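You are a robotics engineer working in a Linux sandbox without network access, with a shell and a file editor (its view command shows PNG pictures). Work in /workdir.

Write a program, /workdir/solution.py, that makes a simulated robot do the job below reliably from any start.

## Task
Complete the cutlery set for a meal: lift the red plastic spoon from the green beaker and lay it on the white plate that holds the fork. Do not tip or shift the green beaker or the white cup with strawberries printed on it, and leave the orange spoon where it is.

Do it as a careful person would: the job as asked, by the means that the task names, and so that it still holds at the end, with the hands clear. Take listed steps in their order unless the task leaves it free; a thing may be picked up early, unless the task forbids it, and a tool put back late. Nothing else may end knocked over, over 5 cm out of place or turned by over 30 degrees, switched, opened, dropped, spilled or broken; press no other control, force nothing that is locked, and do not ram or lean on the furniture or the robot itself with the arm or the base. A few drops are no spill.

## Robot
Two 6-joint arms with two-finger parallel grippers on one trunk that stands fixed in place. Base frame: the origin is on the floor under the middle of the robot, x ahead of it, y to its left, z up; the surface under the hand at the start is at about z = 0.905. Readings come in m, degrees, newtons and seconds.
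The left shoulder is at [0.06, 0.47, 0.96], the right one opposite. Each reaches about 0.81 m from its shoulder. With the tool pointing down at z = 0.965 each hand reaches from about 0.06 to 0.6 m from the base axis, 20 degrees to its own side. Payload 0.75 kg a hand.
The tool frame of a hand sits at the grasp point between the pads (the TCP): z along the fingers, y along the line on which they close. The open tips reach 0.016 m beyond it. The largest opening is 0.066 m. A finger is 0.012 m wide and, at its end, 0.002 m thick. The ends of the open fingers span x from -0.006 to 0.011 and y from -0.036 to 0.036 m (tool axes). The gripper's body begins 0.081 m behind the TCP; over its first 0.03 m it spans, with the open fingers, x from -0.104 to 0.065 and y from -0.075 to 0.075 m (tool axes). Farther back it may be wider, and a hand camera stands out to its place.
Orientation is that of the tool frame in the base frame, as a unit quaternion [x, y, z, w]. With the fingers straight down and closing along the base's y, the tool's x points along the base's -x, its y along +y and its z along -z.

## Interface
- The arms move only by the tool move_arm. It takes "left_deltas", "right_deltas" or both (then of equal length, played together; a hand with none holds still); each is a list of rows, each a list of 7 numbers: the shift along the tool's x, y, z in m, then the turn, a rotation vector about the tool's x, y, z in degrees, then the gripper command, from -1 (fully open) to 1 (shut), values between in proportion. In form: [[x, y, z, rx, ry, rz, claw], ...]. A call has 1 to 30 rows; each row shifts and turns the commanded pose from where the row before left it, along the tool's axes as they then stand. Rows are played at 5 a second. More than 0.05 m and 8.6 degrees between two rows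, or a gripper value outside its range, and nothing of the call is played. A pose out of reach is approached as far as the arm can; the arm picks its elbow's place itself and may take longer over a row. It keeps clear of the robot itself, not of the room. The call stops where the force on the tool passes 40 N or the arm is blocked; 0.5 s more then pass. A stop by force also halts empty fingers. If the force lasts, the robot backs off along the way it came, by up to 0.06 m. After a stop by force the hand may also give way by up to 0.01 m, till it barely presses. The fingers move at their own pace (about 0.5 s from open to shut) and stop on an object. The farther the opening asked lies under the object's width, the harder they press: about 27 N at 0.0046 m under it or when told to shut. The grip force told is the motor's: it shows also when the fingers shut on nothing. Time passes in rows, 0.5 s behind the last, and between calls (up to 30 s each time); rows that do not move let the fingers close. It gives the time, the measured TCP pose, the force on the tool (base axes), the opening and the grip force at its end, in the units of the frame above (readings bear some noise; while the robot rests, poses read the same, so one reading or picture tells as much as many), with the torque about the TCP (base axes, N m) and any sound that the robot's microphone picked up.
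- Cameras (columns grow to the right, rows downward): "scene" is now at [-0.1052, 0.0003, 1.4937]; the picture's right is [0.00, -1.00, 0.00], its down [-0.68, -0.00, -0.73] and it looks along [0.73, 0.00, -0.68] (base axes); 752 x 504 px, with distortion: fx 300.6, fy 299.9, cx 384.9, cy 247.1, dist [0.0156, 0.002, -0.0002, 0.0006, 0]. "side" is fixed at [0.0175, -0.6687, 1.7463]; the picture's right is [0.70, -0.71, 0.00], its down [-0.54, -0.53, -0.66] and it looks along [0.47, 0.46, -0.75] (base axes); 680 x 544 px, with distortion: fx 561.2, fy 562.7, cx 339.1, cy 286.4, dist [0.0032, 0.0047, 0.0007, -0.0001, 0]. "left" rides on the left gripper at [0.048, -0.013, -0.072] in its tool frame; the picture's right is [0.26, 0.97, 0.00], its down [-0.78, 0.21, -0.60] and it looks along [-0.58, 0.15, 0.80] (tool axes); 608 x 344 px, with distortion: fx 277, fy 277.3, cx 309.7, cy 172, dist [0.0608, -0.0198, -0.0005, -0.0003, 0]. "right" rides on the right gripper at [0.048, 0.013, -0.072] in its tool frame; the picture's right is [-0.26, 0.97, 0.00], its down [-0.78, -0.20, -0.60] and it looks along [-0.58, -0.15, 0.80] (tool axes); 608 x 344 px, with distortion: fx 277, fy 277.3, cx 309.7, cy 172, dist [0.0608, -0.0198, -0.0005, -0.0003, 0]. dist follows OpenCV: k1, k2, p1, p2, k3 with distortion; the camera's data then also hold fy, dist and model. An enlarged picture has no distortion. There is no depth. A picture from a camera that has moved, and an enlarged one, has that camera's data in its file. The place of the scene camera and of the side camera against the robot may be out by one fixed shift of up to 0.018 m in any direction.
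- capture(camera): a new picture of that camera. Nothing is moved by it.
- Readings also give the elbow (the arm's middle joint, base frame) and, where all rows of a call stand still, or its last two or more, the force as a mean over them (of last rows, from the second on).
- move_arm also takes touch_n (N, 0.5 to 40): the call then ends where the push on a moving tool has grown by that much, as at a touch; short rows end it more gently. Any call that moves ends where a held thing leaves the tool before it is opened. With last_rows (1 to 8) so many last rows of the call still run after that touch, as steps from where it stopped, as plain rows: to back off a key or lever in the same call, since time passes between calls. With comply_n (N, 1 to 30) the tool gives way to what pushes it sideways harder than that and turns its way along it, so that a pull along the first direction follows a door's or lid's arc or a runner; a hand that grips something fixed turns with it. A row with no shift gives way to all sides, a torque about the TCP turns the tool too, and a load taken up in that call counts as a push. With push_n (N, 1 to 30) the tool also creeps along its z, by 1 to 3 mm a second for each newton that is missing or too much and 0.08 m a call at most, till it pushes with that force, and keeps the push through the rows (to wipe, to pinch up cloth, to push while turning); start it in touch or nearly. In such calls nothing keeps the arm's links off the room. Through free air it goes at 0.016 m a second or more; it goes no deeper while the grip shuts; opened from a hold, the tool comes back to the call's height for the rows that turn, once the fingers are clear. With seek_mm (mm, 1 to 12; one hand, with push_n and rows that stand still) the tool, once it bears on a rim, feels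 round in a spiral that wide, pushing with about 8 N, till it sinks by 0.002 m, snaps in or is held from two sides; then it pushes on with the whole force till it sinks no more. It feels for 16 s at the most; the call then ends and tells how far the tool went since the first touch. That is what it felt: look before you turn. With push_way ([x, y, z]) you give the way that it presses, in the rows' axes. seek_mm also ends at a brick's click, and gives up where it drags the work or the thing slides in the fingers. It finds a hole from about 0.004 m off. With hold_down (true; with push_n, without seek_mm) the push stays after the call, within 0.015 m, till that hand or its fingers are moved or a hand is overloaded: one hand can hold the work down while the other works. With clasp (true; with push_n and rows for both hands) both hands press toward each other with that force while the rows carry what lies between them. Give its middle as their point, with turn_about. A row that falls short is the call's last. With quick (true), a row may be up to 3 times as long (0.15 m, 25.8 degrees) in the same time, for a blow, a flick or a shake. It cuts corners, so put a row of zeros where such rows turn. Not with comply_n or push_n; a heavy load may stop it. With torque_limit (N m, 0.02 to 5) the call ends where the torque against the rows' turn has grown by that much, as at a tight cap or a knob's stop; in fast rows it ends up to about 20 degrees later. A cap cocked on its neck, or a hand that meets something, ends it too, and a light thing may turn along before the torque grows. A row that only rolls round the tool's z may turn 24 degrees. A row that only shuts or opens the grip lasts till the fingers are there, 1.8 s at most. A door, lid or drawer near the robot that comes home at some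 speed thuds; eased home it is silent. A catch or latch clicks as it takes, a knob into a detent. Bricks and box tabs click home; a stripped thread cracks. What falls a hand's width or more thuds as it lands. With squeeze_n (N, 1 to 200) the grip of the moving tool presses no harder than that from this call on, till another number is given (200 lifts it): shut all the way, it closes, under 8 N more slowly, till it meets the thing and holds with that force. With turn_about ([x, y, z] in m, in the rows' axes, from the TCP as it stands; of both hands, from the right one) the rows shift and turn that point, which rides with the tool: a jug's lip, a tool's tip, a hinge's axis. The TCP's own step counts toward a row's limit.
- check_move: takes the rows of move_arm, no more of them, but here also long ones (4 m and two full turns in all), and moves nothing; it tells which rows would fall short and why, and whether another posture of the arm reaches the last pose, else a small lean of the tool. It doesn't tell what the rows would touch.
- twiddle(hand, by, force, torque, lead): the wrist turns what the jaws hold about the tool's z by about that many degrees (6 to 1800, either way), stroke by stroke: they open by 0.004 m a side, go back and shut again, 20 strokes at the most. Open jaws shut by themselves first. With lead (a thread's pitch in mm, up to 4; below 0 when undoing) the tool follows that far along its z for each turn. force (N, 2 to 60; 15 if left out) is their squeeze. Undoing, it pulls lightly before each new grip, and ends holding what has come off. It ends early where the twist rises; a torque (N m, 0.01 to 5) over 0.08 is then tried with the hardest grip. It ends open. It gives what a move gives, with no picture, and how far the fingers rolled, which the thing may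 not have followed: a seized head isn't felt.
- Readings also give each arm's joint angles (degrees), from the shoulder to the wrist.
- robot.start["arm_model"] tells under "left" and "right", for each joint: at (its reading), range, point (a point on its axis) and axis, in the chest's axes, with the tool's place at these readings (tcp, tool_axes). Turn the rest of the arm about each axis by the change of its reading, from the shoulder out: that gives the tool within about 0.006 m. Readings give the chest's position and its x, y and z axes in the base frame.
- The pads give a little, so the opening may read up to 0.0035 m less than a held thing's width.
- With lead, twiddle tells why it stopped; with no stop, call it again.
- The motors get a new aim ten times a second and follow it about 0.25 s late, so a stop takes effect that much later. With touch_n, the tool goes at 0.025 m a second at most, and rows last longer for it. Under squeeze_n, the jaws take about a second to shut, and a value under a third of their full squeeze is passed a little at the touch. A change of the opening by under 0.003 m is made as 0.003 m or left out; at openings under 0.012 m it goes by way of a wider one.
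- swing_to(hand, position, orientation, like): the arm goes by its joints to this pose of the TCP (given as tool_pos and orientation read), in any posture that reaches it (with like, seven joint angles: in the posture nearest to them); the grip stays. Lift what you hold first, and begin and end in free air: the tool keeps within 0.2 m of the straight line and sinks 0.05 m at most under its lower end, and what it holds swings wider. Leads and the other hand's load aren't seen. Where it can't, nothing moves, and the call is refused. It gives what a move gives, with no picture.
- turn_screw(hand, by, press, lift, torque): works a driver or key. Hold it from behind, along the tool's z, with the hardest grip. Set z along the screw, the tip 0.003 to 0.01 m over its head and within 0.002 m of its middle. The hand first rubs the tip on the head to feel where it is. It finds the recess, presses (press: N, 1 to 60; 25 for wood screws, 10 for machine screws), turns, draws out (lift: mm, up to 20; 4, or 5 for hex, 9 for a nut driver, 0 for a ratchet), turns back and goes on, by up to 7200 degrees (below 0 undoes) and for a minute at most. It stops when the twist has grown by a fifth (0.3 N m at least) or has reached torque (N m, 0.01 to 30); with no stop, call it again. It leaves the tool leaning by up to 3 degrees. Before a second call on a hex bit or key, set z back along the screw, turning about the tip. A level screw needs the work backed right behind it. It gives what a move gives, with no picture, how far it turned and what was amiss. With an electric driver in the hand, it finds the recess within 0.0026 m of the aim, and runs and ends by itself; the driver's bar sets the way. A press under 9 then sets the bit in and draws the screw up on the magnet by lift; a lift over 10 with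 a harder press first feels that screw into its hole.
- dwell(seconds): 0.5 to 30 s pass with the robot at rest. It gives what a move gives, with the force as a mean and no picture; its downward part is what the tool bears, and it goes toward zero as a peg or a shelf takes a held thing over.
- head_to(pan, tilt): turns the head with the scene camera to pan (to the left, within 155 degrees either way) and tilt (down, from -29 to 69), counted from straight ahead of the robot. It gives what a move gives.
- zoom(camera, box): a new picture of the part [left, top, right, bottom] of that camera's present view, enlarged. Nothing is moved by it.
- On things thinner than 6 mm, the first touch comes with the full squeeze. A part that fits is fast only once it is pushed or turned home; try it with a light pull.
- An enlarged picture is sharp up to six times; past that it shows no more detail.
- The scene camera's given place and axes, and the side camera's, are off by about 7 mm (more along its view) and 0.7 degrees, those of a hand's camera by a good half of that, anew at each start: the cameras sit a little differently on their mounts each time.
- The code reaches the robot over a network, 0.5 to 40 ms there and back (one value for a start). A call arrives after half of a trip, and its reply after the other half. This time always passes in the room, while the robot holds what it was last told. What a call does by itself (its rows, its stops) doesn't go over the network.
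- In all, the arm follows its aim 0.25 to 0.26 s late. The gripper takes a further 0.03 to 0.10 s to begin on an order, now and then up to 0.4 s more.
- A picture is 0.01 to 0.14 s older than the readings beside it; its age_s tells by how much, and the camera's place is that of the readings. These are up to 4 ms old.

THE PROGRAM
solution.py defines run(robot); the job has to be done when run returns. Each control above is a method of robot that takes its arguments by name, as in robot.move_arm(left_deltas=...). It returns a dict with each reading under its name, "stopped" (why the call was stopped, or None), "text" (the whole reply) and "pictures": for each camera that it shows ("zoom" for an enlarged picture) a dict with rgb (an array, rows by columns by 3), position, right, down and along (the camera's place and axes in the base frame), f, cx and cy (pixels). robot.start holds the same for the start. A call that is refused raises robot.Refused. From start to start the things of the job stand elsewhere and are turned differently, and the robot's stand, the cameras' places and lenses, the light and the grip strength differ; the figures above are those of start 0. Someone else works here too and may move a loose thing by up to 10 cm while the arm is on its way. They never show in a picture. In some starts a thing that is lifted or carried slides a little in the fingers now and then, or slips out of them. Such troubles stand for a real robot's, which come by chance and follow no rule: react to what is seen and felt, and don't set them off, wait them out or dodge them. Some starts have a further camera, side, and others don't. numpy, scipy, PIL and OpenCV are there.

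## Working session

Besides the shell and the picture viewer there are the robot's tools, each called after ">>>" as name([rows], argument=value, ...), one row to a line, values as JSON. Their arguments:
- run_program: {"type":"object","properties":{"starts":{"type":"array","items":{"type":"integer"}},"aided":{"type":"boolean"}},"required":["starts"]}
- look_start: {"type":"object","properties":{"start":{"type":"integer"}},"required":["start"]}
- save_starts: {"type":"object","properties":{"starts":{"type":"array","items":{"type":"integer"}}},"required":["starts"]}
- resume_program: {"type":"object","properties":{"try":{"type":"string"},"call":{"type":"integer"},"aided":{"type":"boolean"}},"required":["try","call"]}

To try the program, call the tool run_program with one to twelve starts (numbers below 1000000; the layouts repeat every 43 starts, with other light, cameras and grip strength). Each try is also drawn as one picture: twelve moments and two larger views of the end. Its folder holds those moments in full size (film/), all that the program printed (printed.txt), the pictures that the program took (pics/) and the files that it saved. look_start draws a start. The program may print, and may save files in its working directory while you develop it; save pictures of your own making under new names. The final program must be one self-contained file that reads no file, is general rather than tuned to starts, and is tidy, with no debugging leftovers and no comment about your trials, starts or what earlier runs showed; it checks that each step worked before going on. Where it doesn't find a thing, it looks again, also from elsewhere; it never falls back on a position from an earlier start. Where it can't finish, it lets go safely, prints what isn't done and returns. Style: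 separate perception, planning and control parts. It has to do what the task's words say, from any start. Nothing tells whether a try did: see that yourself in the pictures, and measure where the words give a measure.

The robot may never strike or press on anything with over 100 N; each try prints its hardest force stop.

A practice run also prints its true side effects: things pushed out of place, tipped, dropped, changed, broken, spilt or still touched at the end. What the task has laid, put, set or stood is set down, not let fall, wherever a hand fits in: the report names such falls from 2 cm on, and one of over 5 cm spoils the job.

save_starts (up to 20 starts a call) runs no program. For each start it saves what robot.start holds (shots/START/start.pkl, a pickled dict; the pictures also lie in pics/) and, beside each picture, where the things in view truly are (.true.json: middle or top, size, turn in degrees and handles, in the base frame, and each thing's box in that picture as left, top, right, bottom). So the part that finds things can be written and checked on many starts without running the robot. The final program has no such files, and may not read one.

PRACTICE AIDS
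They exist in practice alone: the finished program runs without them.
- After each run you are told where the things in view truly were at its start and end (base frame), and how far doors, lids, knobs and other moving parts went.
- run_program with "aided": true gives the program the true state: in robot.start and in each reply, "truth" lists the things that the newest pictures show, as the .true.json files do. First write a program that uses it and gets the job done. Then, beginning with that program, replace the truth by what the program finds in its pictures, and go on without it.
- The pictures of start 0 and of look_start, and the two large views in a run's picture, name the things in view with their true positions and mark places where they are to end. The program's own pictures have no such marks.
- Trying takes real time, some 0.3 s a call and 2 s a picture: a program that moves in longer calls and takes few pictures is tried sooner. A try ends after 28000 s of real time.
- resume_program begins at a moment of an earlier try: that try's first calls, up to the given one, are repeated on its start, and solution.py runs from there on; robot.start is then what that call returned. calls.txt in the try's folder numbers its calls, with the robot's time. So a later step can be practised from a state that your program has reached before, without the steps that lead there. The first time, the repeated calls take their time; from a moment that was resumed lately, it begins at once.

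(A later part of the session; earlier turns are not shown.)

>>> run_program(starts=[77,127,53,91,124,126,116,132,49,66])

```text
start 77: the program ran to its end; ended at 95 s after 65 calls; force stops 0; side effects: none; picture: runs/017_start77/film.png
truly, at the start (base frame, m): baby spoon middle [0.666, -0.064, 0.993], turned 50.0 degrees; dinner plate middle [0.56, 0.15, 0.914], turned 90.0 degrees; green beaker middle [0.638, -0.04, 0.948], turned 50.0 degrees; strawberry print pot middle [0.489, -0.333, 0.955], turned 151.0 degrees; fork middle [0.524, 0.198, 0.919], turned 89.0 degrees; baby spoon middle [0.503, -0.308, 0.977], turned 151.0 degrees
truly, at the end (base frame, m): baby spoon middle [0.555, 0.134, 0.913], turned -94.0 degrees; dinner plate middle [0.56, 0.15, 0.914], turned 90.0 degrees; green beaker middle [0.638, -0.04, 0.948], turned 50.0 degrees; strawberry print pot middle [0.489, -0.333, 0.955], turned 151.0 degrees; baby spoon middle [0.503, -0.308, 0.977], turned 151.0 degrees; fork middle [0.524, 0.198, 0.919], turned 89.0 degrees; used green bowl middle [0.29, -0.86, 0.936], turned 130.0 degrees
truly, parts that move: thermometer power button slides from 0 (shut) to 3 (open) mm: -0 at the start, -0 to -0 on the way, -0 at the end; top end bench drawer slides from 0 (shut) to 380 (open) mm: 0 at the start, 0 to 0 on the way, 0 at the end; dial turns from 0 (shut) to 355 (open) degrees: 0 at the start, 0 to 0 on the way, 0 at the end
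The red spoon lies on the plate.

start 127: the program ran to its end; ended at 100 s after 69 calls; force stops 0; side effects: none; picture: runs/017_start127/film.png
truly, at the start (base frame, m): baby spoon middle [0.587, -0.124, 0.993], turned 43.0 degrees; dinner plate middle [0.61, 0.2, 0.914], turned 90.0 degrees; green beaker middle [0.562, -0.097, 0.948], turned 43.0 degrees; strawberry print pot middle [0.582, -0.266, 0.955], turned 105.0 degrees; used green bowl middle [0.34, -0.81, 0.936], turned 130.0 degrees; fork middle [0.574, 0.248, 0.919], turned 89.0 degrees; dishwasher power button middle [0.212, -0.69, 0.771], slid to -0.0 (shut 0.0, open 0.002); used side plate middle [0.09, -0.85, 0.914], turned 130.0 degrees; blender middle [0.27, -1.04, 0.98], turned -180.0 degrees; dishwasher program dial middle [0.152, -0.681, 0.777], turned to 0.0 degrees (shut 0.0, open 240.0)
truly, at the end (base frame, m): baby spoon middle [0.618, 0.171, 0.915], turned -93.0 degrees; dinner plate middle [0.61, 0.2, 0.914], turned 90.0 degrees; green beaker middle [0.562, -0.097, 0.948], turned 43.0 degrees; strawberry print pot middle [0.582, -0.266, 0.955], turned 105.0 degrees; used green bowl middle [0.34, -0.81, 0.936], turned 130.0 degrees; fork middle [0.574, 0.248, 0.919], turned 89.0 degrees; baby spoon middle [0.609, -0.259, 0.977], turned 105.0 degrees; dishwasher power button middle [0.212, -0.69, 0.771], slid to -0.0 (shut 0.0, open 0.002); dishwasher program dial middle [0.152, -0.681, 0.777], turned to 0.0 degrees (shut 0.0, open 240.0)
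truly, parts that move: dishwasher power button slides from 0 (shut) to 2 (open) mm: -0 at the start, -0 to -0 on the way, -0 at the end; dishwasher program dial turns from 0 (shut) to 240 (open) degrees: 0 at the start, 0 to 0 on the way, 0 at the end; inner bench cabinet drawer slides from 0 (shut) to 380 (open) mm: 0 at the start, 0 to 0 on the way, 0 at the end; thermometer power button slides from 0 (shut) to 3 (open) mm: -0 at the start, -0 to -0 on the way, -0 at the end; dial turns from 0 (shut) to 355 (open) degrees: 0 at the start, 0 to 0 on the way, 0 at the end; top end bench drawer slides from 0 (shut) to 380 (open) mm: 0 at the start, 0 to 0 on the way, 0 at the end
The red spoon lies on the plate.

start 53: the program ran to its end; ended at 58 s after 51 calls; force stops 0; side effects: none; picture: runs/017_start53/film.png
truly, at the start (base frame, m): baby spoon middle [0.624, 0.017, 0.993], turned -95.0 degrees; dinner plate middle [0.56, 0.2, 0.914], turned 90.0 degrees; green beaker middle [0.661, 0.014, 0.948], turned -95.0 degrees; strawberry print pot middle [0.484, -0.112, 0.955], turned -83.0 degrees; baby spoon middle [0.456, -0.116, 0.977], turned -83.0 degrees; fork middle [0.524, 0.248, 0.919], turned 89.0 degrees; green sponge middle [0.732, 0.223, 0.92]; probe thermometer middle [0.726, 0.3, 0.913], turned -174.0 degrees; thermometer power button middle [0.717, 0.386, 0.924], slid to -0.0 (shut 0.0, open 0.003)
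truly, at the end (base frame, m): baby spoon middle [0.56, 0.182, 0.913], turned -97.0 degrees; dinner plate middle [0.56, 0.2, 0.914], turned 90.0 degrees; green beaker middle [0.661, 0.014, 0.948], turned -95.0 degrees; strawberry print pot middle [0.484, -0.112, 0.955], turned -83.0 degrees; fork middle [0.524, 0.248, 0.919], turned 89.0 degrees; used green bowl middle [0.29, -0.81, 0.936], turned 130.0 degrees; dishwasher power button middle [0.162, -0.69, 0.771], slid to -0.0 (shut 0.0, open 0.002); baby spoon middle [0.456, -0.116, 0.977], turned -83.0 degrees
truly, parts that move: thermometer power button slides from 0 (shut) to 3 (open) mm: -0 at the start, -0 to -0 on the way, -0 at the end; dishwasher power button slides from 0 (shut) to 2 (open) mm: -0 at the start, -0 to -0 on the way, -0 at the end; top end bench drawer slides from 0 (shut) to 380 (open) mm: 0 at the start, 0 to 0 on the way, 0 at the end; dial turns from 0 (shut) to 355 (open) degrees: 0 at the start, 0 to 0 on the way, 0 at the end
The red spoon lies on the plate.

start 91: the program ran to its end; ended at 106 s after 75 calls; force stops 0; side effects: none; picture: runs/017_start91/film.png
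truly, at the start (base frame, m): baby spoon middle [0.615, -0.046, 0.993], turned 86.0 degrees; dinner plate middle [0.56, 0.15, 0.914], turned 90.0 degrees; green beaker middle [0.578, -0.043, 0.948], turned 86.0 degrees; strawberry print pot middle [0.474, -0.217, 0.955], turned -42.0 degrees; baby spoon middle [0.455, -0.238, 0.977], turned -42.0 degrees; fork middle [0.524, 0.198, 0.919], turned 89.0 degrees
truly, at the end (base frame, m): baby spoon middle [0.561, 0.135, 0.913], turned -91.0 degrees; dinner plate middle [0.56, 0.15, 0.914], turned 90.0 degrees; green beaker middle [0.578, -0.043, 0.948], turned 86.0 degrees; strawberry print pot middle [0.474, -0.217, 0.955], turned -42.0 degrees; baby spoon middle [0.455, -0.238, 0.977], turned -42.0 degrees; fork middle [0.524, 0.198, 0.919], turned 89.0 degrees; used green bowl middle [0.29, -0.86, 0.936], turned 130.0 degrees
truly, parts that move: top end bench drawer slides from 0 (shut) to 380 (open) mm: 0 at the start, 0 to 0 on the way, 0 at the end; thermometer power button slides from 0 (shut) to 3 (open) mm: -0 at the start, -0 to -0 on the way, -0 at the end; dial turns from 0 (shut) to 355 (open) degrees: 0 at the start, 0 to 0 on the way, 0 at the end
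The red spoon lies on the plate.

start 124: the program ran to its end; ended at 104 s after 66 calls; force stops 0; side effects: none; picture: runs/017_start124/film.png
truly, at the start (base frame, m): baby spoon middle [0.664, -0.091, 0.993], turned 68.0 degrees; dinner plate middle [0.61, 0.15, 0.914], turned 90.0 degrees; green beaker middle [0.63, -0.077, 0.948], turned 68.0 degrees; strawberry print pot middle [0.557, -0.296, 0.955], turned -88.0 degrees; used green bowl middle [0.34, -0.86, 0.936], turned 130.0 degrees; blender speed dial middle [0.27, -0.997, 0.99], turned to 0.0 degrees (shut 0.0, open 120.0); dishwasher power button middle [0.212, -0.74, 0.771], slid to -0.0 (shut 0.0, open 0.002); fork middle [0.574, 0.198, 0.919], turned 89.0 degrees; used side plate middle [0.09, -0.9, 0.914], turned 130.0 degrees; dishwasher program dial middle [0.152, -0.731, 0.777], turned to 0.0 degrees (shut 0.0, open 240.0); blender jug middle [0.245, -1.09, 1.158], turned -180.0 degrees; blender middle [0.27, -1.09, 0.98], turned -180.0 degrees
truly, at the end (base frame, m): baby spoon middle [0.611, 0.135, 0.913], turned -92.0 degrees; dinner plate middle [0.61, 0.15, 0.914], turned 90.0 degrees; green beaker middle [0.63, -0.077, 0.948], turned 68.0 degrees; strawberry print pot middle [0.557, -0.296, 0.955], turned -88.0 degrees; baby spoon middle [0.529, -0.297, 0.977], turned -88.0 degrees; used green bowl middle [0.34, -0.86, 0.936], turned 130.0 degrees
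truly, parts that move: blender speed dial turns from 0 (shut) to 120 (open) degrees: 0 at the start, 0 to 0 on the way, 0 at the end; dishwasher power button slides from 0 (shut) to 2 (open) mm: -0 at the start, -0 to -0 on the way, -0 at the end; dishwasher program dial turns from 0 (shut) to 240 (open) degrees: 0 at the start, 0 to 0 on the way, 0 at the end; inner bench cabinet drawer slides from 0 (shut) to 380 (open) mm: 0 at the start, 0 to 0 on the way, 0 at the end; citrus press ram slides from 0 (shut) to 88 (open) mm: 0 at the start, 0 to 0 on the way, 0 at the end; thermometer power button slides from 0 (shut) to 3 (open) mm: -0 at the start, -0 to -0 on the way, -0 at the end; dial turns from 0 (shut) to 355 (open) degrees: 0 at the start, 0 to 0 on the way, 0 at the end; top end bench drawer slides from 0 (shut) to 380 (open) mm: 0 at the start, 0 to 0 on the way, 0 at the end
The red spoon lies on the plate.

start 126: the program ran to its end; ended at 61 s after 45 calls; force stops 0; side effects: none; picture: runs/017_start126/film.png
truly, at the start (base frame, m): baby spoon middle [0.555, -0.025, 0.993], turned 170.0 degrees; dinner plate middle [0.56, 0.2, 0.914], turned 90.0 degrees; green beaker middle [0.548, -0.062, 0.948], turned 170.0 degrees; strawberry print pot middle [0.564, -0.248, 0.955], turned -75.0 degrees; fork middle [0.524, 0.248, 0.919], turned 89.0 degrees; baby spoon middle [0.537, -0.255, 0.977], turned -75.0 degrees
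truly, at the end (base frame, m): baby spoon middle [0.554, 0.188, 0.912], turned -102.0 degrees; dinner plate middle [0.56, 0.2, 0.914], turned 90.0 degrees; green beaker middle [0.548, -0.062, 0.948], turned 170.0 degrees; strawberry print pot middle [0.564, -0.248, 0.955], turned -75.0 degrees; baby spoon middle [0.537, -0.255, 0.977], turned -75.0 degrees; fork middle [0.524, 0.248, 0.919], turned 89.0 degrees; used green bowl middle [0.29, -0.81, 0.936], turned 130.0 degrees; dishwasher power button middle [0.162, -0.69, 0.771], slid to -0.0 (shut 0.0, open 0.002); dishwasher program dial middle [0.102, -0.681, 0.777], turned to 0.0 degrees (shut 0.0, open 240.0)
truly, parts that move: dishwasher power button slides from 0 (shut) to 2 (open) mm: -0 at the start, -0 to -0 on the way, -0 at the end; thermometer power button slides from 0 (shut) to 3 (open) mm: -0 at the start, -0 to -0 on the way, -0 at the end; top end bench drawer slides from 0 (shut) to 380 (open) mm: 0 at the start, 0 to 0 on the way, 0 at the end; dial turns from 0 (shut) to 355 (open) degrees: 0 at the start, 0 to 0 on the way, 0 at the end; dishwasher program dial turns from 0 (shut) to 240 (open) degrees: 0 at the start, 0 to 0 on the way, 0 at the end
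The red spoon lies on the plate.

start 116: the program ran to its end; ended at 108 s after 79 calls; force stops 0; side effects: none; picture: runs/017_start116/film.png
truly, at the start (base frame, m): baby spoon middle [0.486, -0.013, 0.993], turned 153.0 degrees; dinner plate middle [0.56, 0.2, 0.914], turned 90.0 degrees; green beaker middle [0.469, -0.046, 0.948], turned 153.0 degrees; strawberry print pot middle [0.587, -0.315, 0.955], turned -138.0 degrees; fork middle [0.524, 0.248, 0.919], turned 89.0 degrees; baby spoon middle [0.568, -0.294, 0.977], turned -138.0 degrees
truly, at the end (base frame, m): baby spoon middle [0.561, 0.171, 0.914], turned -95.0 degrees; dinner plate middle [0.56, 0.2, 0.914], turned 90.0 degrees; green beaker middle [0.469, -0.046, 0.948], turned 153.0 degrees; strawberry print pot middle [0.587, -0.315, 0.955], turned -138.0 degrees; baby spoon middle [0.568, -0.294, 0.977], turned -138.0 degrees; fork middle [0.524, 0.248, 0.919], turned 89.0 degrees; used green bowl middle [0.29, -0.81, 0.936], turned 130.0 degrees; dishwasher power button middle [0.162, -0.69, 0.771], slid to -0.0 (shut 0.0, open 0.002)
truly, parts that move: dishwasher power button slides from 0 (shut) to 2 (open) mm: -0 at the start, -0 to -0 on the way, -0 at the end; inner bench cabinet drawer slides from 0 (shut) to 380 (open) mm: 0 at the start, 0 to 0 on the way, 0 at the end; thermometer power button slides from 0 (shut) to 3 (open) mm: -0 at the start, -0 to -0 on the way, -0 at the end; top end bench drawer slides from 0 (shut) to 380 (open) mm: 0 at the start, 0 to 0 on the way, 0 at the end; dial turns from 0 (shut) to 355 (open) degrees: 0 at the start, 0 to 0 on the way, 0 at the end
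The red spoon lies on the plate.

start 132: the program ran to its end; ended at 52 s after 41 calls; force stops 0; side effects: none; picture: runs/017_start132/film.png
truly, at the start (base frame, m): baby spoon middle [0.489, 0.018, 0.993], turned 112.0 degrees; dinner plate middle [0.56, 0.2, 0.914], turned 90.0 degrees; green beaker middle [0.455, 0.004, 0.948], turned 112.0 degrees; strawberry print pot middle [0.601, -0.309, 0.955], turned -13.0 degrees; used green bowl middle [0.29, -0.81, 0.936], turned 130.0 degrees; fork middle [0.524, 0.248, 0.919], turned 89.0 degrees; batter jug middle [0.757, -0.6, 0.965], turned -100.0 degrees; baby spoon middle [0.595, -0.336, 0.977], turned -13.0 degrees; measuring jug middle [0.743, -0.82, 0.975], turned 150.0 degrees; green sponge middle [0.732, 0.223, 0.92]; probe thermometer middle [0.726, 0.301, 0.913], turned -174.0 degrees; thermometer power button middle [0.717, 0.386, 0.924], slid to -0.0 (shut 0.0, open 0.003)
truly, at the end (base frame, m): baby spoon middle [0.559, 0.163, 0.914], turned 93.0 degrees; dinner plate middle [0.56, 0.2, 0.914], turned 90.0 degrees; green beaker middle [0.455, 0.004, 0.948], turned 112.0 degrees; strawberry print pot middle [0.601, -0.309, 0.955], turned -13.0 degrees; used green bowl middle [0.29, -0.81, 0.936], turned 130.0 degrees; baby spoon middle [0.595, -0.336, 0.977], turned -13.0 degrees; fork middle [0.524, 0.248, 0.919], turned 89.0 degrees; dishwasher power button middle [0.162, -0.69, 0.771], slid to -0.0 (shut 0.0, open 0.002)
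truly, parts that move: thermometer power button slides from 0 (shut) to 3 (open) mm: -0 at the start, -0 to -0 on the way, -0 at the end; dishwasher power button slides from 0 (shut) to 2 (open) mm: -0 at the start, -0 to -0 on the way, -0 at the end; top end bench drawer slides from 0 (shut) to 380 (open) mm: 0 at the start, 0 to 0 on the way, 0 at the end; dial turns from 0 (shut) to 355 (open) degrees: 0 at the start, 0 to 0 on the way, 0 at the end
The red spoon lies on the plate.

start 49: the program ran to its end; ended at 113 s after 71 calls; force stops 0; side effects: none; picture: runs/017_start49/film.png
truly, at the start (base frame, m): baby spoon middle [0.61, -0.018, 0.993], turned -12.0 degrees; dinner plate middle [0.56, 0.2, 0.914], turned 90.0 degrees; green beaker middle [0.618, 0.018, 0.948], turned -12.0 degrees; strawberry print pot middle [0.562, -0.282, 0.955], turned -114.0 degrees; used green bowl middle [0.29, -0.81, 0.936], turned 130.0 degrees; fork middle [0.524, 0.248, 0.919], turned 89.0 degrees; blender speed dial middle [0.22, -0.947, 0.99], turned to 0.0 degrees (shut 0.0, open 120.0); dishwasher power button middle [0.162, -0.69, 0.771], slid to -0.0 (shut 0.0, open 0.002); blender jug middle [0.195, -1.04, 1.158], turned -180.0 degrees; dishwasher program dial middle [0.102, -0.681, 0.777], turned to 0.0 degrees (shut 0.0, open 240.0); used side plate middle [0.04, -0.85, 0.914], turned 130.0 degrees; blender middle [0.22, -1.04, 0.98], turned -180.0 degrees; batter jug middle [0.756, -0.6, 0.965], turned -100.0 degrees; measuring jug middle [0.742, -0.82, 0.975], turned 150.0 degrees
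truly, at the end (base frame, m): baby spoon middle [0.563, 0.19, 0.912], turned 92.0 degrees; dinner plate middle [0.56, 0.2, 0.914], turned 90.0 degrees; green beaker middle [0.618, 0.018, 0.948], turned -12.0 degrees; strawberry print pot middle [0.562, -0.282, 0.955], turned -114.0 degrees; baby spoon middle [0.536, -0.271, 0.977], turned -114.0 degrees; fork middle [0.524, 0.248, 0.919], turned 89.0 degrees; used green bowl middle [0.29, -0.81, 0.936], turned 130.0 degrees; dishwasher power button middle [0.162, -0.69, 0.771], slid to -0.0 (shut 0.0, open 0.002)
truly, parts that move: blender speed dial turns from 0 (shut) to 120 (open) degrees: 0 at the start, 0 to 0 on the way, 0 at the end; dishwasher power button slides from 0 (shut) to 2 (open) mm: -0 at the start, -0 to -0 on the way, -0 at the end; dishwasher program dial turns from 0 (shut) to 240 (open) degrees: 0 at the start, 0 to 0 on the way, 0 at the end; inner bench cabinet drawer slides from 0 (shut) to 380 (open) mm: 0 at the start, 0 to 0 on the way, 0 at the end; thermometer power button slides from 0 (shut) to 3 (open) mm: -0 at the start, -0 to -0 on the way, -0 at the end; top end bench drawer slides from 0 (shut) to 380 (open) mm: 0 at the start, 0 to 0 on the way, 0 at the end; dial turns from 0 (shut) to 355 (open) degrees: 0 at the start, 0 to 0 on the way, 0 at the end
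The red spoon lies on the plate.

start 66: the program ran to its end; ended at 106 s after 69 calls; force stops 0; side effects: none; picture: runs/017_start66/film.png
truly, at the start (base frame, m): baby spoon middle [0.623, -0.047, 0.993], turned -2.0 degrees; dinner plate middle [0.56, 0.2, 0.914], turned 90.0 degrees; green beaker middle [0.624, -0.01, 0.948], turned -2.0 degrees; strawberry print pot middle [0.483, -0.194, 0.955], turned -98.0 degrees; baby spoon middle [0.455, -0.19, 0.977], turned -98.0 degrees; fork middle [0.524, 0.248, 0.919], turned 89.0 degrees
truly, at the end (base frame, m): baby spoon middle [0.564, 0.188, 0.913], turned -86.0 degrees; dinner plate middle [0.56, 0.2, 0.914], turned 90.0 degrees; green beaker middle [0.624, -0.01, 0.948], turned -2.0 degrees; strawberry print pot middle [0.483, -0.194, 0.955], turned -98.0 degrees; baby spoon middle [0.455, -0.19, 0.977], turned -98.0 degrees; fork middle [0.524, 0.248, 0.919], turned 89.0 degrees; used green bowl middle [0.29, -0.81, 0.936], turned 130.0 degrees; dishwasher power button middle [0.162, -0.69, 0.771], slid to -0.0 (shut 0.0, open 0.002)
truly, parts that move: dishwasher power button slides from 0 (shut) to 2 (open) mm: -0 at the start, -0 to -0 on the way, -0 at the end; inner bench cabinet drawer slides from 0 (shut) to 380 (open) mm: 0 at the start, 0 to 0 on the way, 0 at the end; thermometer power button slides from 0 (shut) to 3 (open) mm: -0 at the start, -0 to -0 on the way, -0 at the end; dial turns from 0 (shut) to 355 (open) degrees: 0 at the start, 0 to 0 on the way, 0 at the end; top end bench drawer slides from 0 (shut) to 380 (open) mm: 0 at the start, 0 to 0 on the way, 0 at the end
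The red spoon lies on the plate.
```

>>> run_program(starts=[259,260,262,265,267,270,271,273,274,275,279,280])

```text
start 259: the program ran to its end; ended at 115 s after 76 calls; force stops 0; side effects: none; picture: runs/018_start259/film.png
truly, at the start (base frame, m): baby spoon middle [0.642, -0.113, 0.993], turned 9.0 degrees; dinner plate middle [0.61, 0.15, 0.914], turned 90.0 degrees; green beaker middle [0.636, -0.076, 0.948], turned 9.0 degrees; strawberry print pot middle [0.613, -0.348, 0.955], turned -159.0 degrees; fork middle [0.574, 0.198, 0.919], turned 89.0 degrees; baby spoon middle [0.603, -0.322, 0.977], turned -159.0 degrees
truly, at the end (base frame, m): baby spoon middle [0.615, 0.152, 0.913], turned 107.0 degrees; dinner plate middle [0.61, 0.15, 0.914], turned 90.0 degrees; green beaker middle [0.636, -0.076, 0.948], turned 9.0 degrees; strawberry print pot middle [0.613, -0.348, 0.955], turned -159.0 degrees; baby spoon middle [0.603, -0.322, 0.977], turned -159.0 degrees; used green bowl middle [0.34, -0.86, 0.936], turned 130.0 degrees
truly, parts that move: inner bench cabinet drawer slides from 0 (shut) to 380 (open) mm: 0 at the start, 0 to 0 on the way, 0 at the end; thermometer power button slides from 0 (shut) to 3 (open) mm: -0 at the start, -0 to -0 on the way, -0 at the end; dial turns from 0 (shut) to 355 (open) degrees: 0 at the start, 0 to 0 on the way, 0 at the end; top end bench drawer slides from 0 (shut) to 380 (open) mm: 0 at the start, 0 to 0 on the way, 0 at the end; label maker print button slides from 0 (shut) to 3 (open) mm: -0 at the start, -0 to -0 on the way, -0 at the end
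The red spoon lies on the plate.

start 260: the program ran to its end; ended at 63 s after 53 calls; force stops 0; side effects: none; picture: runs/018_start260/film.png
truly, at the start (base frame, m): baby spoon middle [0.45, 0.029, 0.993], turned 178.0 degrees; dinner plate middle [0.56, 0.2, 0.914], turned 90.0 degrees; green beaker middle [0.449, -0.008, 0.948], turned 178.0 degrees; strawberry print pot middle [0.524, -0.157, 0.955], turned 176.0 degrees; baby spoon middle [0.526, -0.129, 0.977], turned 176.0 degrees; fork middle [0.524, 0.248, 0.919], turned 89.0 degrees
truly, at the end (base frame, m): baby spoon middle [0.559, 0.187, 0.913], turned -93.0 degrees; dinner plate middle [0.56, 0.2, 0.914], turned 90.0 degrees; green beaker middle [0.449, -0.008, 0.948], turned 178.0 degrees; strawberry print pot middle [0.524, -0.157, 0.955], turned 176.0 degrees; used green bowl middle [0.29, -0.81, 0.936], turned 130.0 degrees; fork middle [0.524, 0.248, 0.919], turned 89.0 degrees; dishwasher power button middle [0.162, -0.69, 0.771], slid to -0.0 (shut 0.0, open 0.002); dishwasher program dial middle [0.102, -0.681, 0.777], turned to 0.0 degrees (shut 0.0, open 240.0)
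truly, parts that move: dishwasher power button slides from 0 (shut) to 2 (open) mm: -0 at the start, -0 to -0 on the way, -0 at the end; dishwasher program dial turns from 0 (shut) to 240 (open) degrees: 0 at the start, 0 to 0 on the way, 0 at the end; thermometer power button slides from 0 (shut) to 3 (open) mm: -0 at the start, -0 to -0 on the way, -0 at the end; top end bench drawer slides from 0 (shut) to 380 (open) mm: 0 at the start, 0 to 0 on the way, 0 at the end; dial turns from 0 (shut) to 355 (open) degrees: 0 at the start, 0 to 0 on the way, 0 at the end
The red spoon lies on the plate.

start 262: the program ran to its end; ended at 106 s after 68 calls; force stops 0; side effects: none; picture: runs/018_start262/film.png
truly, at the start (base frame, m): baby spoon middle [0.537, -0.03, 0.993], turned -61.0 degrees; dinner plate middle [0.56, 0.2, 0.914], turned 90.0 degrees; green beaker middle [0.569, -0.012, 0.948], turned -61.0 degrees; strawberry print pot middle [0.583, -0.172, 0.955], turned 138.0 degrees; used green bowl middle [0.29, -0.81, 0.936], turned 130.0 degrees; fork middle [0.524, 0.248, 0.919], turned 89.0 degrees; batter jug middle [0.756, -0.6, 0.965], turned -100.0 degrees; measuring jug middle [0.742, -0.82, 0.975], turned 150.0 degrees
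truly, at the end (base frame, m): baby spoon middle [0.566, 0.179, 0.914], turned 90.0 degrees; dinner plate middle [0.56, 0.2, 0.914], turned 90.0 degrees; green beaker middle [0.569, -0.012, 0.948], turned -61.0 degrees; strawberry print pot middle [0.583, -0.172, 0.955], turned 138.0 degrees; fork middle [0.524, 0.248, 0.919], turned 89.0 degrees; used green bowl middle [0.29, -0.81, 0.936], turned 130.0 degrees; dishwasher power button middle [0.162, -0.69, 0.771], slid to -0.0 (shut 0.0, open 0.002)
truly, parts that move: dishwasher power button slides from 0 (shut) to 2 (open) mm: -0 at the start, -0 to -0 on the way, -0 at the end; inner bench cabinet drawer slides from 0 (shut) to 380 (open) mm: 0 at the start, 0 to 0 on the way, 0 at the end; thermometer power button slides from 0 (shut) to 3 (open) mm: -0 at the start, -0 to -0 on the way, -0 at the end; top end bench drawer slides from 0 (shut) to 380 (open) mm: 0 at the start, 0 to 0 on the way, 0 at the end; dial turns from 0 (shut) to 355 (open) degrees: 0 at the start, 0 to 0 on the way, 0 at the end
The red spoon lies on the plate.

start 265: the program ran to its end; ended at 54 s after 45 calls; force stops 0; side effects: none; picture: runs/018_start265/film.png
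truly, at the start (base frame, m): baby spoon middle [0.429, 0.003, 0.993], turned -82.0 degrees; dinner plate middle [0.56, 0.2, 0.914], turned 90.0 degrees; green beaker middle [0.466, 0.008, 0.948], turned -82.0 degrees; strawberry print pot middle [0.537, -0.244, 0.955], turned -55.0 degrees; used green bowl middle [0.29, -0.81, 0.936], turned 130.0 degrees; fork middle [0.524, 0.248, 0.919], turned 89.0 degrees; batter jug middle [0.756, -0.6, 0.965], turned -100.0 degrees; measuring jug middle [0.742, -0.82, 0.975], turned 150.0 degrees; thermometer power button middle [0.717, 0.386, 0.924], slid to -0.0 (shut 0.0, open 0.003); probe thermometer middle [0.726, 0.3, 0.913], turned -174.0 degrees; green sponge middle [0.732, 0.223, 0.92]; baby spoon middle [0.514, -0.26, 0.977], turned -55.0 degrees
truly, at the end (base frame, m): baby spoon middle [0.555, 0.18, 0.913], turned -98.0 degrees; dinner plate middle [0.56, 0.2, 0.914], turned 90.0 degrees; green beaker middle [0.466, 0.008, 0.948], turned -81.0 degrees; strawberry print pot middle [0.537, -0.244, 0.955], turned -55.0 degrees; baby spoon middle [0.514, -0.26, 0.977], turned -55.0 degrees; used green bowl middle [0.29, -0.81, 0.936], turned 130.0 degrees; fork middle [0.524, 0.248, 0.919], turned 89.0 degrees; dishwasher power button middle [0.162, -0.69, 0.771], slid to -0.0 (shut 0.0, open 0.002)
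truly, parts that move: thermometer power button slides from 0 (shut) to 3 (open) mm: -0 at the start, -0 to -0 on the way, -0 at the end; dishwasher power button slides from 0 (shut) to 2 (open) mm: -0 at the start, -0 to -0 on the way, -0 at the end; top end bench drawer slides from 0 (shut) to 380 (open) mm: 0 at the start, 0 to 0 on the way, 0 at the end; dial turns from 0 (shut) to 355 (open) degrees: 0 at the start, 0 to 0 on the way, 0 at the end
The red spoon lies on the plate.

start 267: the program ran to its end; ended at 107 s after 70 calls; force stops 0; side effects: none; picture: runs/018_start267/film.png
truly, at the start (base frame, m): baby spoon middle [0.506, -0.111, 0.993], turned -59.0 degrees; dinner plate middle [0.61, 0.15, 0.914], turned 90.0 degrees; green beaker middle [0.538, -0.092, 0.948], turned -59.0 degrees; strawberry print pot middle [0.638, -0.254, 0.955], turned -55.0 degrees; used green bowl middle [0.34, -0.86, 0.936], turned 130.0 degrees; blender speed dial middle [0.27, -0.997, 0.99], turned to 0.0 degrees (shut 0.0, open 120.0); dishwasher power button middle [0.212, -0.74, 0.771], slid to -0.0 (shut 0.0, open 0.002); used side plate middle [0.09, -0.9, 0.914], turned 130.0 degrees; fork middle [0.574, 0.198, 0.919], turned 89.0 degrees; dishwasher program dial middle [0.152, -0.731, 0.777], turned to 0.0 degrees (shut 0.0, open 240.0); blender jug middle [0.245, -1.09, 1.158], turned -180.0 degrees; blender middle [0.27, -1.09, 0.98], turned -180.0 degrees
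truly, at the end (base frame, m): baby spoon middle [0.606, 0.133, 0.913], turned 86.0 degrees; dinner plate middle [0.61, 0.15, 0.914], turned 90.0 degrees; green beaker middle [0.538, -0.092, 0.948], turned -59.0 degrees; strawberry print pot middle [0.638, -0.254, 0.955], turned -55.0 degrees; baby spoon middle [0.615, -0.27, 0.977], turned -54.0 degrees; used green bowl middle [0.34, -0.86, 0.936], turned 130.0 degrees
truly, parts that move: blender speed dial turns from 0 (shut) to 120 (open) degrees: 0 at the start, 0 to 0 on the way, 0 at the end; dishwasher power button slides from 0 (shut) to 2 (open) mm: -0 at the start, -0 to -0 on the way, -0 at the end; dishwasher program dial turns from 0 (shut) to 240 (open) degrees: 0 at the start, 0 to 0 on the way, 0 at the end; inner bench cabinet drawer slides from 0 (shut) to 380 (open) mm: 0 at the start, 0 to 0 on the way, 0 at the end; thermometer power button slides from 0 (shut) to 3 (open) mm: -0 at the start, -0 to -0 on the way, -0 at the end; dial turns from 0 (shut) to 355 (open) degrees: 0 at the start, 0 to 0 on the way, 0 at the end; top end bench drawer slides from 0 (shut) to 380 (open) mm: 0 at the start, 0 to 0 on the way, 0 at the end; label maker print button slides from 0 (shut) to 3 (open) mm: -0 at the start, -0 to -0 on the way, -0 at the end
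The red spoon lies on the plate.

start 270: the program ran to its end; ended at 116 s after 74 calls; force stops 0; side effects: none; picture: runs/018_start270/film.png
truly, at the start (base frame, m): baby spoon middle [0.584, -0.03, 0.993], turned -55.0 degrees; dinner plate middle [0.61, 0.2, 0.914], turned 90.0 degrees; green beaker middle [0.614, -0.009, 0.948], turned -55.0 degrees; strawberry print pot middle [0.627, -0.149, 0.955], turned -124.0 degrees; fork middle [0.574, 0.248, 0.919], turned 89.0 degrees; baby spoon middle [0.604, -0.133, 0.977], turned -125.0 degrees
truly, at the end (base frame, m): baby spoon middle [0.616, 0.177, 0.914], turned 93.0 degrees; dinner plate middle [0.61, 0.2, 0.914], turned 90.0 degrees; green beaker middle [0.614, -0.009, 0.948], turned -55.0 degrees; strawberry print pot middle [0.627, -0.149, 0.955], turned -124.0 degrees; used green bowl middle [0.34, -0.81, 0.936], turned 130.0 degrees; fork middle [0.574, 0.248, 0.919], turned 89.0 degrees; dishwasher power button middle [0.212, -0.69, 0.771], slid to -0.0 (shut 0.0, open 0.002); dishwasher program dial middle [0.152, -0.681, 0.777], turned to 0.0 degrees (shut 0.0, open 240.0)
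truly, parts that move: dishwasher power button slides from 0 (shut) to 2 (open) mm: -0 at the start, -0 to -0 on the way, -0 at the end; dishwasher program dial turns from 0 (shut) to 240 (open) degrees: 0 at the start, 0 to 0 on the way, 0 at the end; inner bench cabinet drawer slides from 0 (shut) to 380 (open) mm: 0 at the start, 0 to 0 on the way, 0 at the end; thermometer power button slides from 0 (shut) to 3 (open) mm: -0 at the start, -0 to -0 on the way, -0 at the end; top end bench drawer slides from 0 (shut) to 380 (open) mm: 0 at the start, 0 to 0 on the way, 0 at the end; dial turns from 0 (shut) to 355 (open) degrees: 0 at the start, 0 to 0 on the way, 0 at the end
Setback: the left hand does not see the spoon where it should be
The red spoon lies on the plate.

start 271: the program ran to its end; ended at 6 s after 9 calls; force stops 0; side effects: none; picture: runs/018_start271/film.png
truly, at the start (base frame, m): baby spoon middle [0.597, -0.081, 0.993], turned -49.0 degrees; dinner plate middle [0.61, 0.15, 0.914], turned 90.0 degrees; green beaker middle [0.625, -0.057, 0.948], turned -49.0 degrees; strawberry print pot middle [0.654, -0.316, 0.955], turned -175.0 degrees; used green bowl middle [0.34, -0.86, 0.936], turned 130.0 degrees; fork middle [0.574, 0.198, 0.919], turned 89.0 degrees; dishwasher power button middle [0.212, -0.74, 0.771], slid to -0.0 (shut 0.0, open 0.002); used side plate middle [0.09, -0.9, 0.914], turned 130.0 degrees
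truly, at the end (base frame, m): baby spoon middle [0.597, -0.081, 0.993], turned -49.0 degrees; dinner plate middle [0.61, 0.15, 0.914], turned 90.0 degrees; green beaker middle [0.625, -0.057, 0.948], turned -49.0 degrees; strawberry print pot middle [0.654, -0.316, 0.955], turned -175.0 degrees; used green bowl middle [0.34, -0.86, 0.936], turned 130.0 degrees
truly, parts that move: dishwasher power button slides from 0 (shut) to 2 (open) mm: -0 at the start, -0 to -0 on the way, -0 at the end
CRASH

start 273: the program ran to its end; ended at 112 s after 72 calls; force stops 0; side effects: none; picture: runs/018_start273/film.png
truly, at the start (base frame, m): baby spoon middle [0.471, -0.062, 0.993], turned -40.0 degrees; dinner plate middle [0.56, 0.2, 0.914], turned 90.0 degrees; green beaker middle [0.495, -0.034, 0.948], turned -40.0 degrees; strawberry print pot middle [0.523, -0.245, 0.955], turned -88.0 degrees; used green bowl middle [0.29, -0.81, 0.936], turned 130.0 degrees; fork middle [0.524, 0.248, 0.919], turned 89.0 degrees; batter jug middle [0.756, -0.6, 0.965], turned -100.0 degrees; measuring jug middle [0.742, -0.82, 0.975], turned 150.0 degrees
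truly, at the end (base frame, m): baby spoon middle [0.557, 0.183, 0.913], turned 84.0 degrees; dinner plate middle [0.56, 0.2, 0.914], turned 90.0 degrees; green beaker middle [0.495, -0.034, 0.948], turned -40.0 degrees; strawberry print pot middle [0.523, -0.245, 0.955], turned -88.0 degrees; baby spoon middle [0.495, -0.246, 0.977], turned -88.0 degrees; fork middle [0.524, 0.248, 0.919], turned 89.0 degrees; used green bowl middle [0.29, -0.81, 0.936], turned 130.0 degrees; dishwasher power button middle [0.162, -0.69, 0.771], slid to -0.0 (shut 0.0, open 0.002)
truly, parts that move: dishwasher power button slides from 0 (shut) to 2 (open) mm: -0 at the start, -0 to -0 on the way, -0 at the end; inner bench cabinet drawer slides from 0 (shut) to 380 (open) mm: 0 at the start, 0 to 0 on the way, 0 at the end; thermometer power button slides from 0 (shut) to 3 (open) mm: -0 at the start, -0 to -0 on the way, -0 at the end; top end bench drawer slides from 0 (shut) to 380 (open) mm: 0 at the start, 0 to 0 on the way, 0 at the end; dial turns from 0 (shut) to 355 (open) degrees: 0 at the start, 0 to 0 on the way, 0 at the end
The red spoon lies on the plate.

start 274: the program ran to its end; ended at 62 s after 49 calls; force stops 0; side effects: none; picture: runs/018_start274/film.png
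truly, at the start (base frame, m): baby spoon middle [0.57, -0.066, 0.993], turned -123.0 degrees; dinner plate middle [0.56, 0.15, 0.914], turned 90.0 degrees; green beaker middle [0.601, -0.086, 0.948], turned -123.0 degrees; strawberry print pot middle [0.603, -0.34, 0.955], turned -118.0 degrees; used green bowl middle [0.29, -0.86, 0.936], turned 130.0 degrees; fork middle [0.524, 0.198, 0.919], turned 89.0 degrees; blender speed dial middle [0.22, -0.997, 0.99], turned to 0.0 degrees (shut 0.0, open 120.0); dishwasher power button middle [0.162, -0.74, 0.771], slid to -0.0 (shut 0.0, open 0.002); dishwasher program dial middle [0.102, -0.731, 0.777], turned to 0.0 degrees (shut 0.0, open 240.0); used side plate middle [0.04, -0.9, 0.914], turned 130.0 degrees; blender jug middle [0.195, -1.09, 1.158], turned -180.0 degrees; blender middle [0.22, -1.09, 0.98], turned -180.0 degrees; blender lid middle [0.22, -1.09, 1.267], turned -180.0 degrees; batter jug middle [0.756, -0.65, 0.965], turned -100.0 degrees
truly, at the end (base frame, m): baby spoon middle [0.563, 0.135, 0.913], turned -91.0 degrees; dinner plate middle [0.56, 0.15, 0.914], turned 90.0 degrees; green beaker middle [0.601, -0.086, 0.948], turned -123.0 degrees; strawberry print pot middle [0.603, -0.34, 0.955], turned -118.0 degrees; baby spoon middle [0.578, -0.327, 0.977], turned -118.0 degrees; fork middle [0.524, 0.198, 0.919], turned 89.0 degrees; used green bowl middle [0.29, -0.86, 0.936], turned 130.0 degrees
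truly, parts that move: blender speed dial turns from 0 (shut) to 120 (open) degrees: 0 at the start, 0 to 0 on the way, 0 at the end; dishwasher power button slides from 0 (shut) to 2 (open) mm: -0 at the start, -0 to -0 on the way, -0 at the end; dishwasher program dial turns from 0 (shut) to 240 (open) degrees: 0 at the start, 0 to 0 on the way, 0 at the end; thermometer power button slides from 0 (shut) to 3 (open) mm: -0 at the start, -0 to -0 on the way, -0 at the end; top end bench drawer slides from 0 (shut) to 380 (open) mm: 0 at the start, 0 to 0 on the way, 0 at the end; dial turns from 0 (shut) to 355 (open) degrees: 0 at the start, 0 to 0 on the way, 0 at the end
The red spoon lies on the plate.

start 275: the program ran to its end; ended at 109 s after 72 calls; force stops 0; side effects: none; picture: runs/018_start275/film.png
truly, at the start (base frame, m): baby spoon middle [0.49, -0.114, 0.993], turned -35.0 degrees; dinner plate middle [0.56, 0.15, 0.914], turned 90.0 degrees; green beaker middle [0.511, -0.084, 0.948], turned -35.0 degrees; strawberry print pot middle [0.472, -0.305, 0.955], turned -83.0 degrees; used green bowl middle [0.29, -0.86, 0.936], turned 130.0 degrees; fork middle [0.524, 0.198, 0.919], turned 89.0 degrees; dishwasher power button middle [0.162, -0.74, 0.771], slid to -0.0 (shut 0.0, open 0.002); blender speed dial middle [0.22, -0.997, 0.99], turned to 0.0 degrees (shut 0.0, open 120.0); dishwasher program dial middle [0.102, -0.731, 0.777], turned to 0.0 degrees (shut 0.0, open 240.0); used side plate middle [0.04, -0.9, 0.914], turned 130.0 degrees; baby spoon middle [0.444, -0.309, 0.977], turned -83.0 degrees
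truly, at the end (base frame, m): baby spoon middle [0.558, 0.126, 0.913], turned 83.0 degrees; dinner plate middle [0.56, 0.15, 0.914], turned 90.0 degrees; green beaker middle [0.511, -0.084, 0.948], turned -35.0 degrees; strawberry print pot middle [0.472, -0.305, 0.955], turned -83.0 degrees; baby spoon middle [0.444, -0.309, 0.977], turned -83.0 degrees; fork middle [0.524, 0.198, 0.919], turned 89.0 degrees; used green bowl middle [0.29, -0.86, 0.936], turned 130.0 degrees
truly, parts that move: dishwasher power button slides from 0 (shut) to 2 (open) mm: -0 at the start, -0 to -0 on the way, -0 at the end; blender speed dial turns from 0 (shut) to 120 (open) degrees: 0 at the start, 0 to 0 on the way, 0 at the end; dishwasher program dial turns from 0 (shut) to 240 (open) degrees: 0 at the start, 0 to 0 on the way, 0 at the end; inner bench cabinet drawer slides from 0 (shut) to 380 (open) mm: 0 at the start, 0 to 0 on the way, 0 at the end; thermometer power button slides from 0 (shut) to 3 (open) mm: -0 at the start, -0 to -0 on the way, -0 at the end; top end bench drawer slides from 0 (shut) to 380 (open) mm: 0 at the start, 0 to 0 on the way, 0 at the end; dial turns from 0 (shut) to 355 (open) degrees: 0 at the start, 0 to 0 on the way, 0 at the end; peas label key slides from 0 (shut) to 3 (open) mm: -0 at the start, -0 to -0 on the way, -0 at the end
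The red spoon lies on the plate.

start 279: the program ran to its end; ended at 96 s after 69 calls; force stops 0; side effects: none; picture: runs/018_start279/film.png
truly, at the start (base frame, m): baby spoon middle [0.702, -0.136, 0.993], turned 3.0 degrees; dinner plate middle [0.61, 0.15, 0.914], turned 90.0 degrees; green beaker middle [0.7, -0.099, 0.948], turned 3.0 degrees; strawberry print pot middle [0.573, -0.31, 0.955], turned -49.0 degrees; used green bowl middle [0.34, -0.86, 0.936], turned 130.0 degrees; blender speed dial middle [0.27, -0.997, 0.99], turned to 0.0 degrees (shut 0.0, open 120.0); dishwasher power button middle [0.212, -0.74, 0.771], slid to -0.0 (shut 0.0, open 0.002); used side plate middle [0.09, -0.9, 0.914], turned 130.0 degrees; dishwasher program dial middle [0.152, -0.731, 0.777], turned to 0.0 degrees (shut 0.0, open 240.0); fork middle [0.574, 0.198, 0.919], turned 89.0 degrees; blender jug middle [0.245, -1.09, 1.158], turned -180.0 degrees; blender middle [0.27, -1.09, 0.98], turned -180.0 degrees
truly, at the end (base frame, m): baby spoon middle [0.606, 0.139, 0.913], turned 91.0 degrees; dinner plate middle [0.61, 0.15, 0.914], turned 90.0 degrees; green beaker middle [0.7, -0.099, 0.948], turned 3.0 degrees; strawberry print pot middle [0.573, -0.31, 0.955], turned -49.0 degrees; baby spoon middle [0.552, -0.329, 0.977], turned -49.0 degrees
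truly, parts that move: blender speed dial turns from 0 (shut) to 120 (open) degrees: 0 at the start, 0 to 0 on the way, 0 at the end; dishwasher power button slides from 0 (shut) to 2 (open) mm: -0 at the start, -0 to -0 on the way, -0 at the end; dishwasher program dial turns from 0 (shut) to 240 (open) degrees: 0 at the start, 0 to 0 on the way, 0 at the end; inner bench cabinet drawer slides from 0 (shut) to 380 (open) mm: 0 at the start, 0 to 0 on the way, 0 at the end; thermometer power button slides from 0 (shut) to 3 (open) mm: -0 at the start, -0 to -0 on the way, -0 at the end; top end bench drawer slides from 0 (shut) to 380 (open) mm: 0 at the start, 0 to 0 on the way, 0 at the end; dial turns from 0 (shut) to 355 (open) degrees: 0 at the start, 0 to 0 on the way, 0 at the end
The red spoon lies on the plate.

start 280: the program ran to its end; ended at 104 s after 76 calls; force stops 0; side effects: none; picture: runs/018_start280/film.png
truly, at the start (base frame, m): baby spoon middle [0.533, -0.018, 0.993], turned 16.0 degrees; dinner plate middle [0.61, 0.2, 0.914], turned 90.0 degrees; green beaker middle [0.523, 0.018, 0.948], turned 16.0 degrees; strawberry print pot middle [0.596, -0.152, 0.955], turned 120.0 degrees; used green bowl middle [0.34, -0.81, 0.936], turned 130.0 degrees; fork middle [0.574, 0.248, 0.919], turned 89.0 degrees; dishwasher power button middle [0.212, -0.69, 0.771], slid to -0.0 (shut 0.0, open 0.002); used side plate middle [0.09, -0.85, 0.914], turned 130.0 degrees; dishwasher program dial middle [0.152, -0.681, 0.777], turned to 0.0 degrees (shut 0.0, open 240.0)
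truly, at the end (base frame, m): baby spoon middle [0.613, 0.182, 0.913], turned 90.0 degrees; dinner plate middle [0.61, 0.2, 0.914], turned 90.0 degrees; green beaker middle [0.523, 0.018, 0.948], turned 16.0 degrees; strawberry print pot middle [0.596, -0.152, 0.955], turned 120.0 degrees; used green bowl middle [0.34, -0.81, 0.936], turned 130.0 degrees; fork middle [0.574, 0.248, 0.919], turned 89.0 degrees; dishwasher power button middle [0.212, -0.69, 0.771], slid to -0.0 (shut 0.0, open 0.002); dishwasher program dial middle [0.152, -0.681, 0.777], turned to 0.0 degrees (shut 0.0, open 240.0)
truly, parts that move: dishwasher power button slides from 0 (shut) to 2 (open) mm: -0 at the start, -0 to -0 on the way, -0 at the end; dishwasher program dial turns from 0 (shut) to 240 (open) degrees: 0 at the start, 0 to 0 on the way, 0 at the end; inner bench cabinet drawer slides from 0 (shut) to 380 (open) mm: 0 at the start, 0 to 0 on the way, 0 at the end; thermometer power button slides from 0 (shut) to 3 (open) mm: -0 at the start, -0 to -0 on the way, -0 at the end; top end bench drawer slides from 0 (shut) to 380 (open) mm: 0 at the start, 0 to 0 on the way, 0 at the end; dial turns from 0 (shut) to 355 (open) degrees: 0 at the start, 0 to 0 on the way, 0 at the end
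The red spoon lies on the plate.
```

```bash
cd /workdir && cut -c1-170 runs/018_start271/notes.txt; cat runs/018_start271/calls.txt; echo; grep -v settle runs/018_start270/notes.txt | cut -c1-125 | head -30
```

```text
Traceback (most recent call last):
  File "solution.py", line 1588, in run
    try: Job(Proxy(robot)).carry_out()
         ~~~~~~~~~~~~~~~~~~~~~~~~~~~^^
  File "solution.py", line 1517, in carry_out
    if self.attempt(self.step):
       ~~~~~~~~~~~~^^^^^^^^^^^
  File "solution.py", line 1498, in attempt
    return action(*args)
  File "solution.py", line 1490, in step
    self.survey()
    ~~~~~~~~~~~^^
  File "solution.py", line 1567, in f
    try: r=old(s,*a,**k); return r
           ~~~^^^^^^^^^^
  File "solution.py", line 1321, in survey
    for view in self.viewpoints():
                ~~~~~~~~~~~~~~~^^
  File "solution.py", line 1312, in viewpoints
    self.travel(arm, arm.kin.solve(above))
    ~~~~~~~~~~~^^^^^^^^^^^^^^^^^^^^^^^^^^^
  File "solution.py", line 1284, in travel
    arm.travel(q, self.room_for(arm))
    ~~~~~~~~~~^^^^^^^^^^^^^^^^^^^^^^^
  File "solution.py", line 1155, in travel
    if self.move(plan_route(self.kin, self.joints, goal, gap_of)):
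       ~~~~~~~~~^^^^^^^^^^^^^^^^^^^^^^^^^^^^^^^^^^^^^^^^^^^^^^^^^
  File "solution.py", line 1137, in move
    for q in waypoints:
             ^^^^^^^^^
TypeError: 'NoneType' object is not iterable
[9 5s] END
1 2.0 s swing_to
2 3.5 s swing_to
3 4.7 s head_to
4 4.8 s capture
5 4.8 s zoom
6 5.4 s capture
7 5.4 s zoom
8 5.6 s capture
9 5.7 s zoom

[5 5s] survey rim spoon[599.1 -22.8 993. ] beaker[628.8  -1.8] cup[ 642.1 -141.1] plate[622.5 206.2]
[7 14s]   fit01 r99 q [98. 98.] [124, 58] d [-15.3  -0.8   9.3] [ 0.4 -0.3 -0. ]
[7 14s] TAKE right x50 roll-12 lean42 flip0 skew0 cam [-0.   1.8 -6. ]
[10 17s]   fit02 r45 q [90. 97.] [128, 39] d [-0.3  1.9 -0.4] [-0.4 -0.1 -0.1]
[12 19s]   fit03 r27 q [90. 94.] [120, 50] d [-0.5 -0.  -0.5] [-0.1  0.1  0. ]
[14 20s]   fit04 r21 q [ 89. 100.] [117, 50] d [ 0.1  0.5 -0.2] [-0.1  0.1  0. ]
[16 25s] shut r first 0.0138 4.2s opening 13.1 force 25.4
[18 28s]   fit05 r40 q [100.] [18] d [1.9 0.2 1.4] [ 0.2 -0.6 -0.1]
[18 28s]   fit06 r40 q [100.] [18] d [2.  0.1 1.5] [-0.1  0.7 -0.1]
[18 28s] check_grip r opening 13.1 pinch[51.5 -0.1 -1.8] roll-5 lean43 skew-0
[20 33s]   fit07 r40 q [100.] [15] d [4.  0.3 3.2] [-0.   1.5 -0.3]
[20 33s]   fit08 r40 q [100.] [14] d [3.9 0.2 3.2] [-0.1  1.8 -0.2]
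[20 33s] check_grip r opening 12.4 pinch[54.2 -0.2 -6.8] roll-1 lean41 skew0
[23 40s]   fit09 r99 q [0.] [0] d [ 0.  0. -0.] [ 0.  0. -0.]
[27 51s]   fit10 r40 q [100.] [12] d [-0.2  0.  -0.1] [ 0.1 -0.2  0. ]
[27 51s]   fit11 r40 q [100.] [13] d [-0.4  0.  -0.2] [ 0.1 -0.5  0. ]
[27 51s] check_grip r opening 12.2 pinch[53.8  0.1 -6.6] roll-1 lean41 skew-0
[29 56s]   fit12 r99 q [100.] [126] d [ 3.8 11.4 13.4] [ 0.1 -3.  -0.6]
[29 56s] TAKE left x-4 roll0 lean-27 flip0 skew0 cam [ 4.8 -0.   2. ]
[32 59s]   fit13 r45 q [100.] [122] d [-0.9 -0.2  0.8] [ 0.3 -0.  -0.1]
[34 60s]   fit14 r27 q [100.] [126] d [-0.7 -0.6  1.2] [0.1 0.2 0. ]
[36 62s]   fit15 r21 q [100.] [127] d [-0.5  0.1  0.8] [ 0.   0.1 -0. ]
[38 67s] shut l first 0.0097 4.3s opening 8.7 force 25.7
[39 67s]   fit16 r40 q [89.] [37] d [ 0.6  0.3 -0.2] [ 0.2 -2.3 -0.4]
[39 67s]   fit17 r40 q [89.] [37] d [ 0.6  0.3 -0.2] [ 0.2 -2.3 -0.4]
[39 67s] check_grip l opening 8.7 pinch[-2.4 -0.3  0.4] roll-0 lean-25 skew0
[46 82s]   fit18 r40 q [94.] [34] d [ 0.1 -0.2 -0.2] [ 0.2  0.6 -0.3]
[46 82s]   fit19 r40 q [94.] [35] d [-0.1 -0.5  0.2] [ 0.1  1.1 -0. ]
[46 82s] check_grip l opening 8.7 pinch[-2.4  0.2  0.7] roll-1 lean-25 skew0
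[49 91s]   fit20 r40 q [100.] [29] d [-0.6 -0.5 -1.1] [ 0.2  3.5 -0.3]
```

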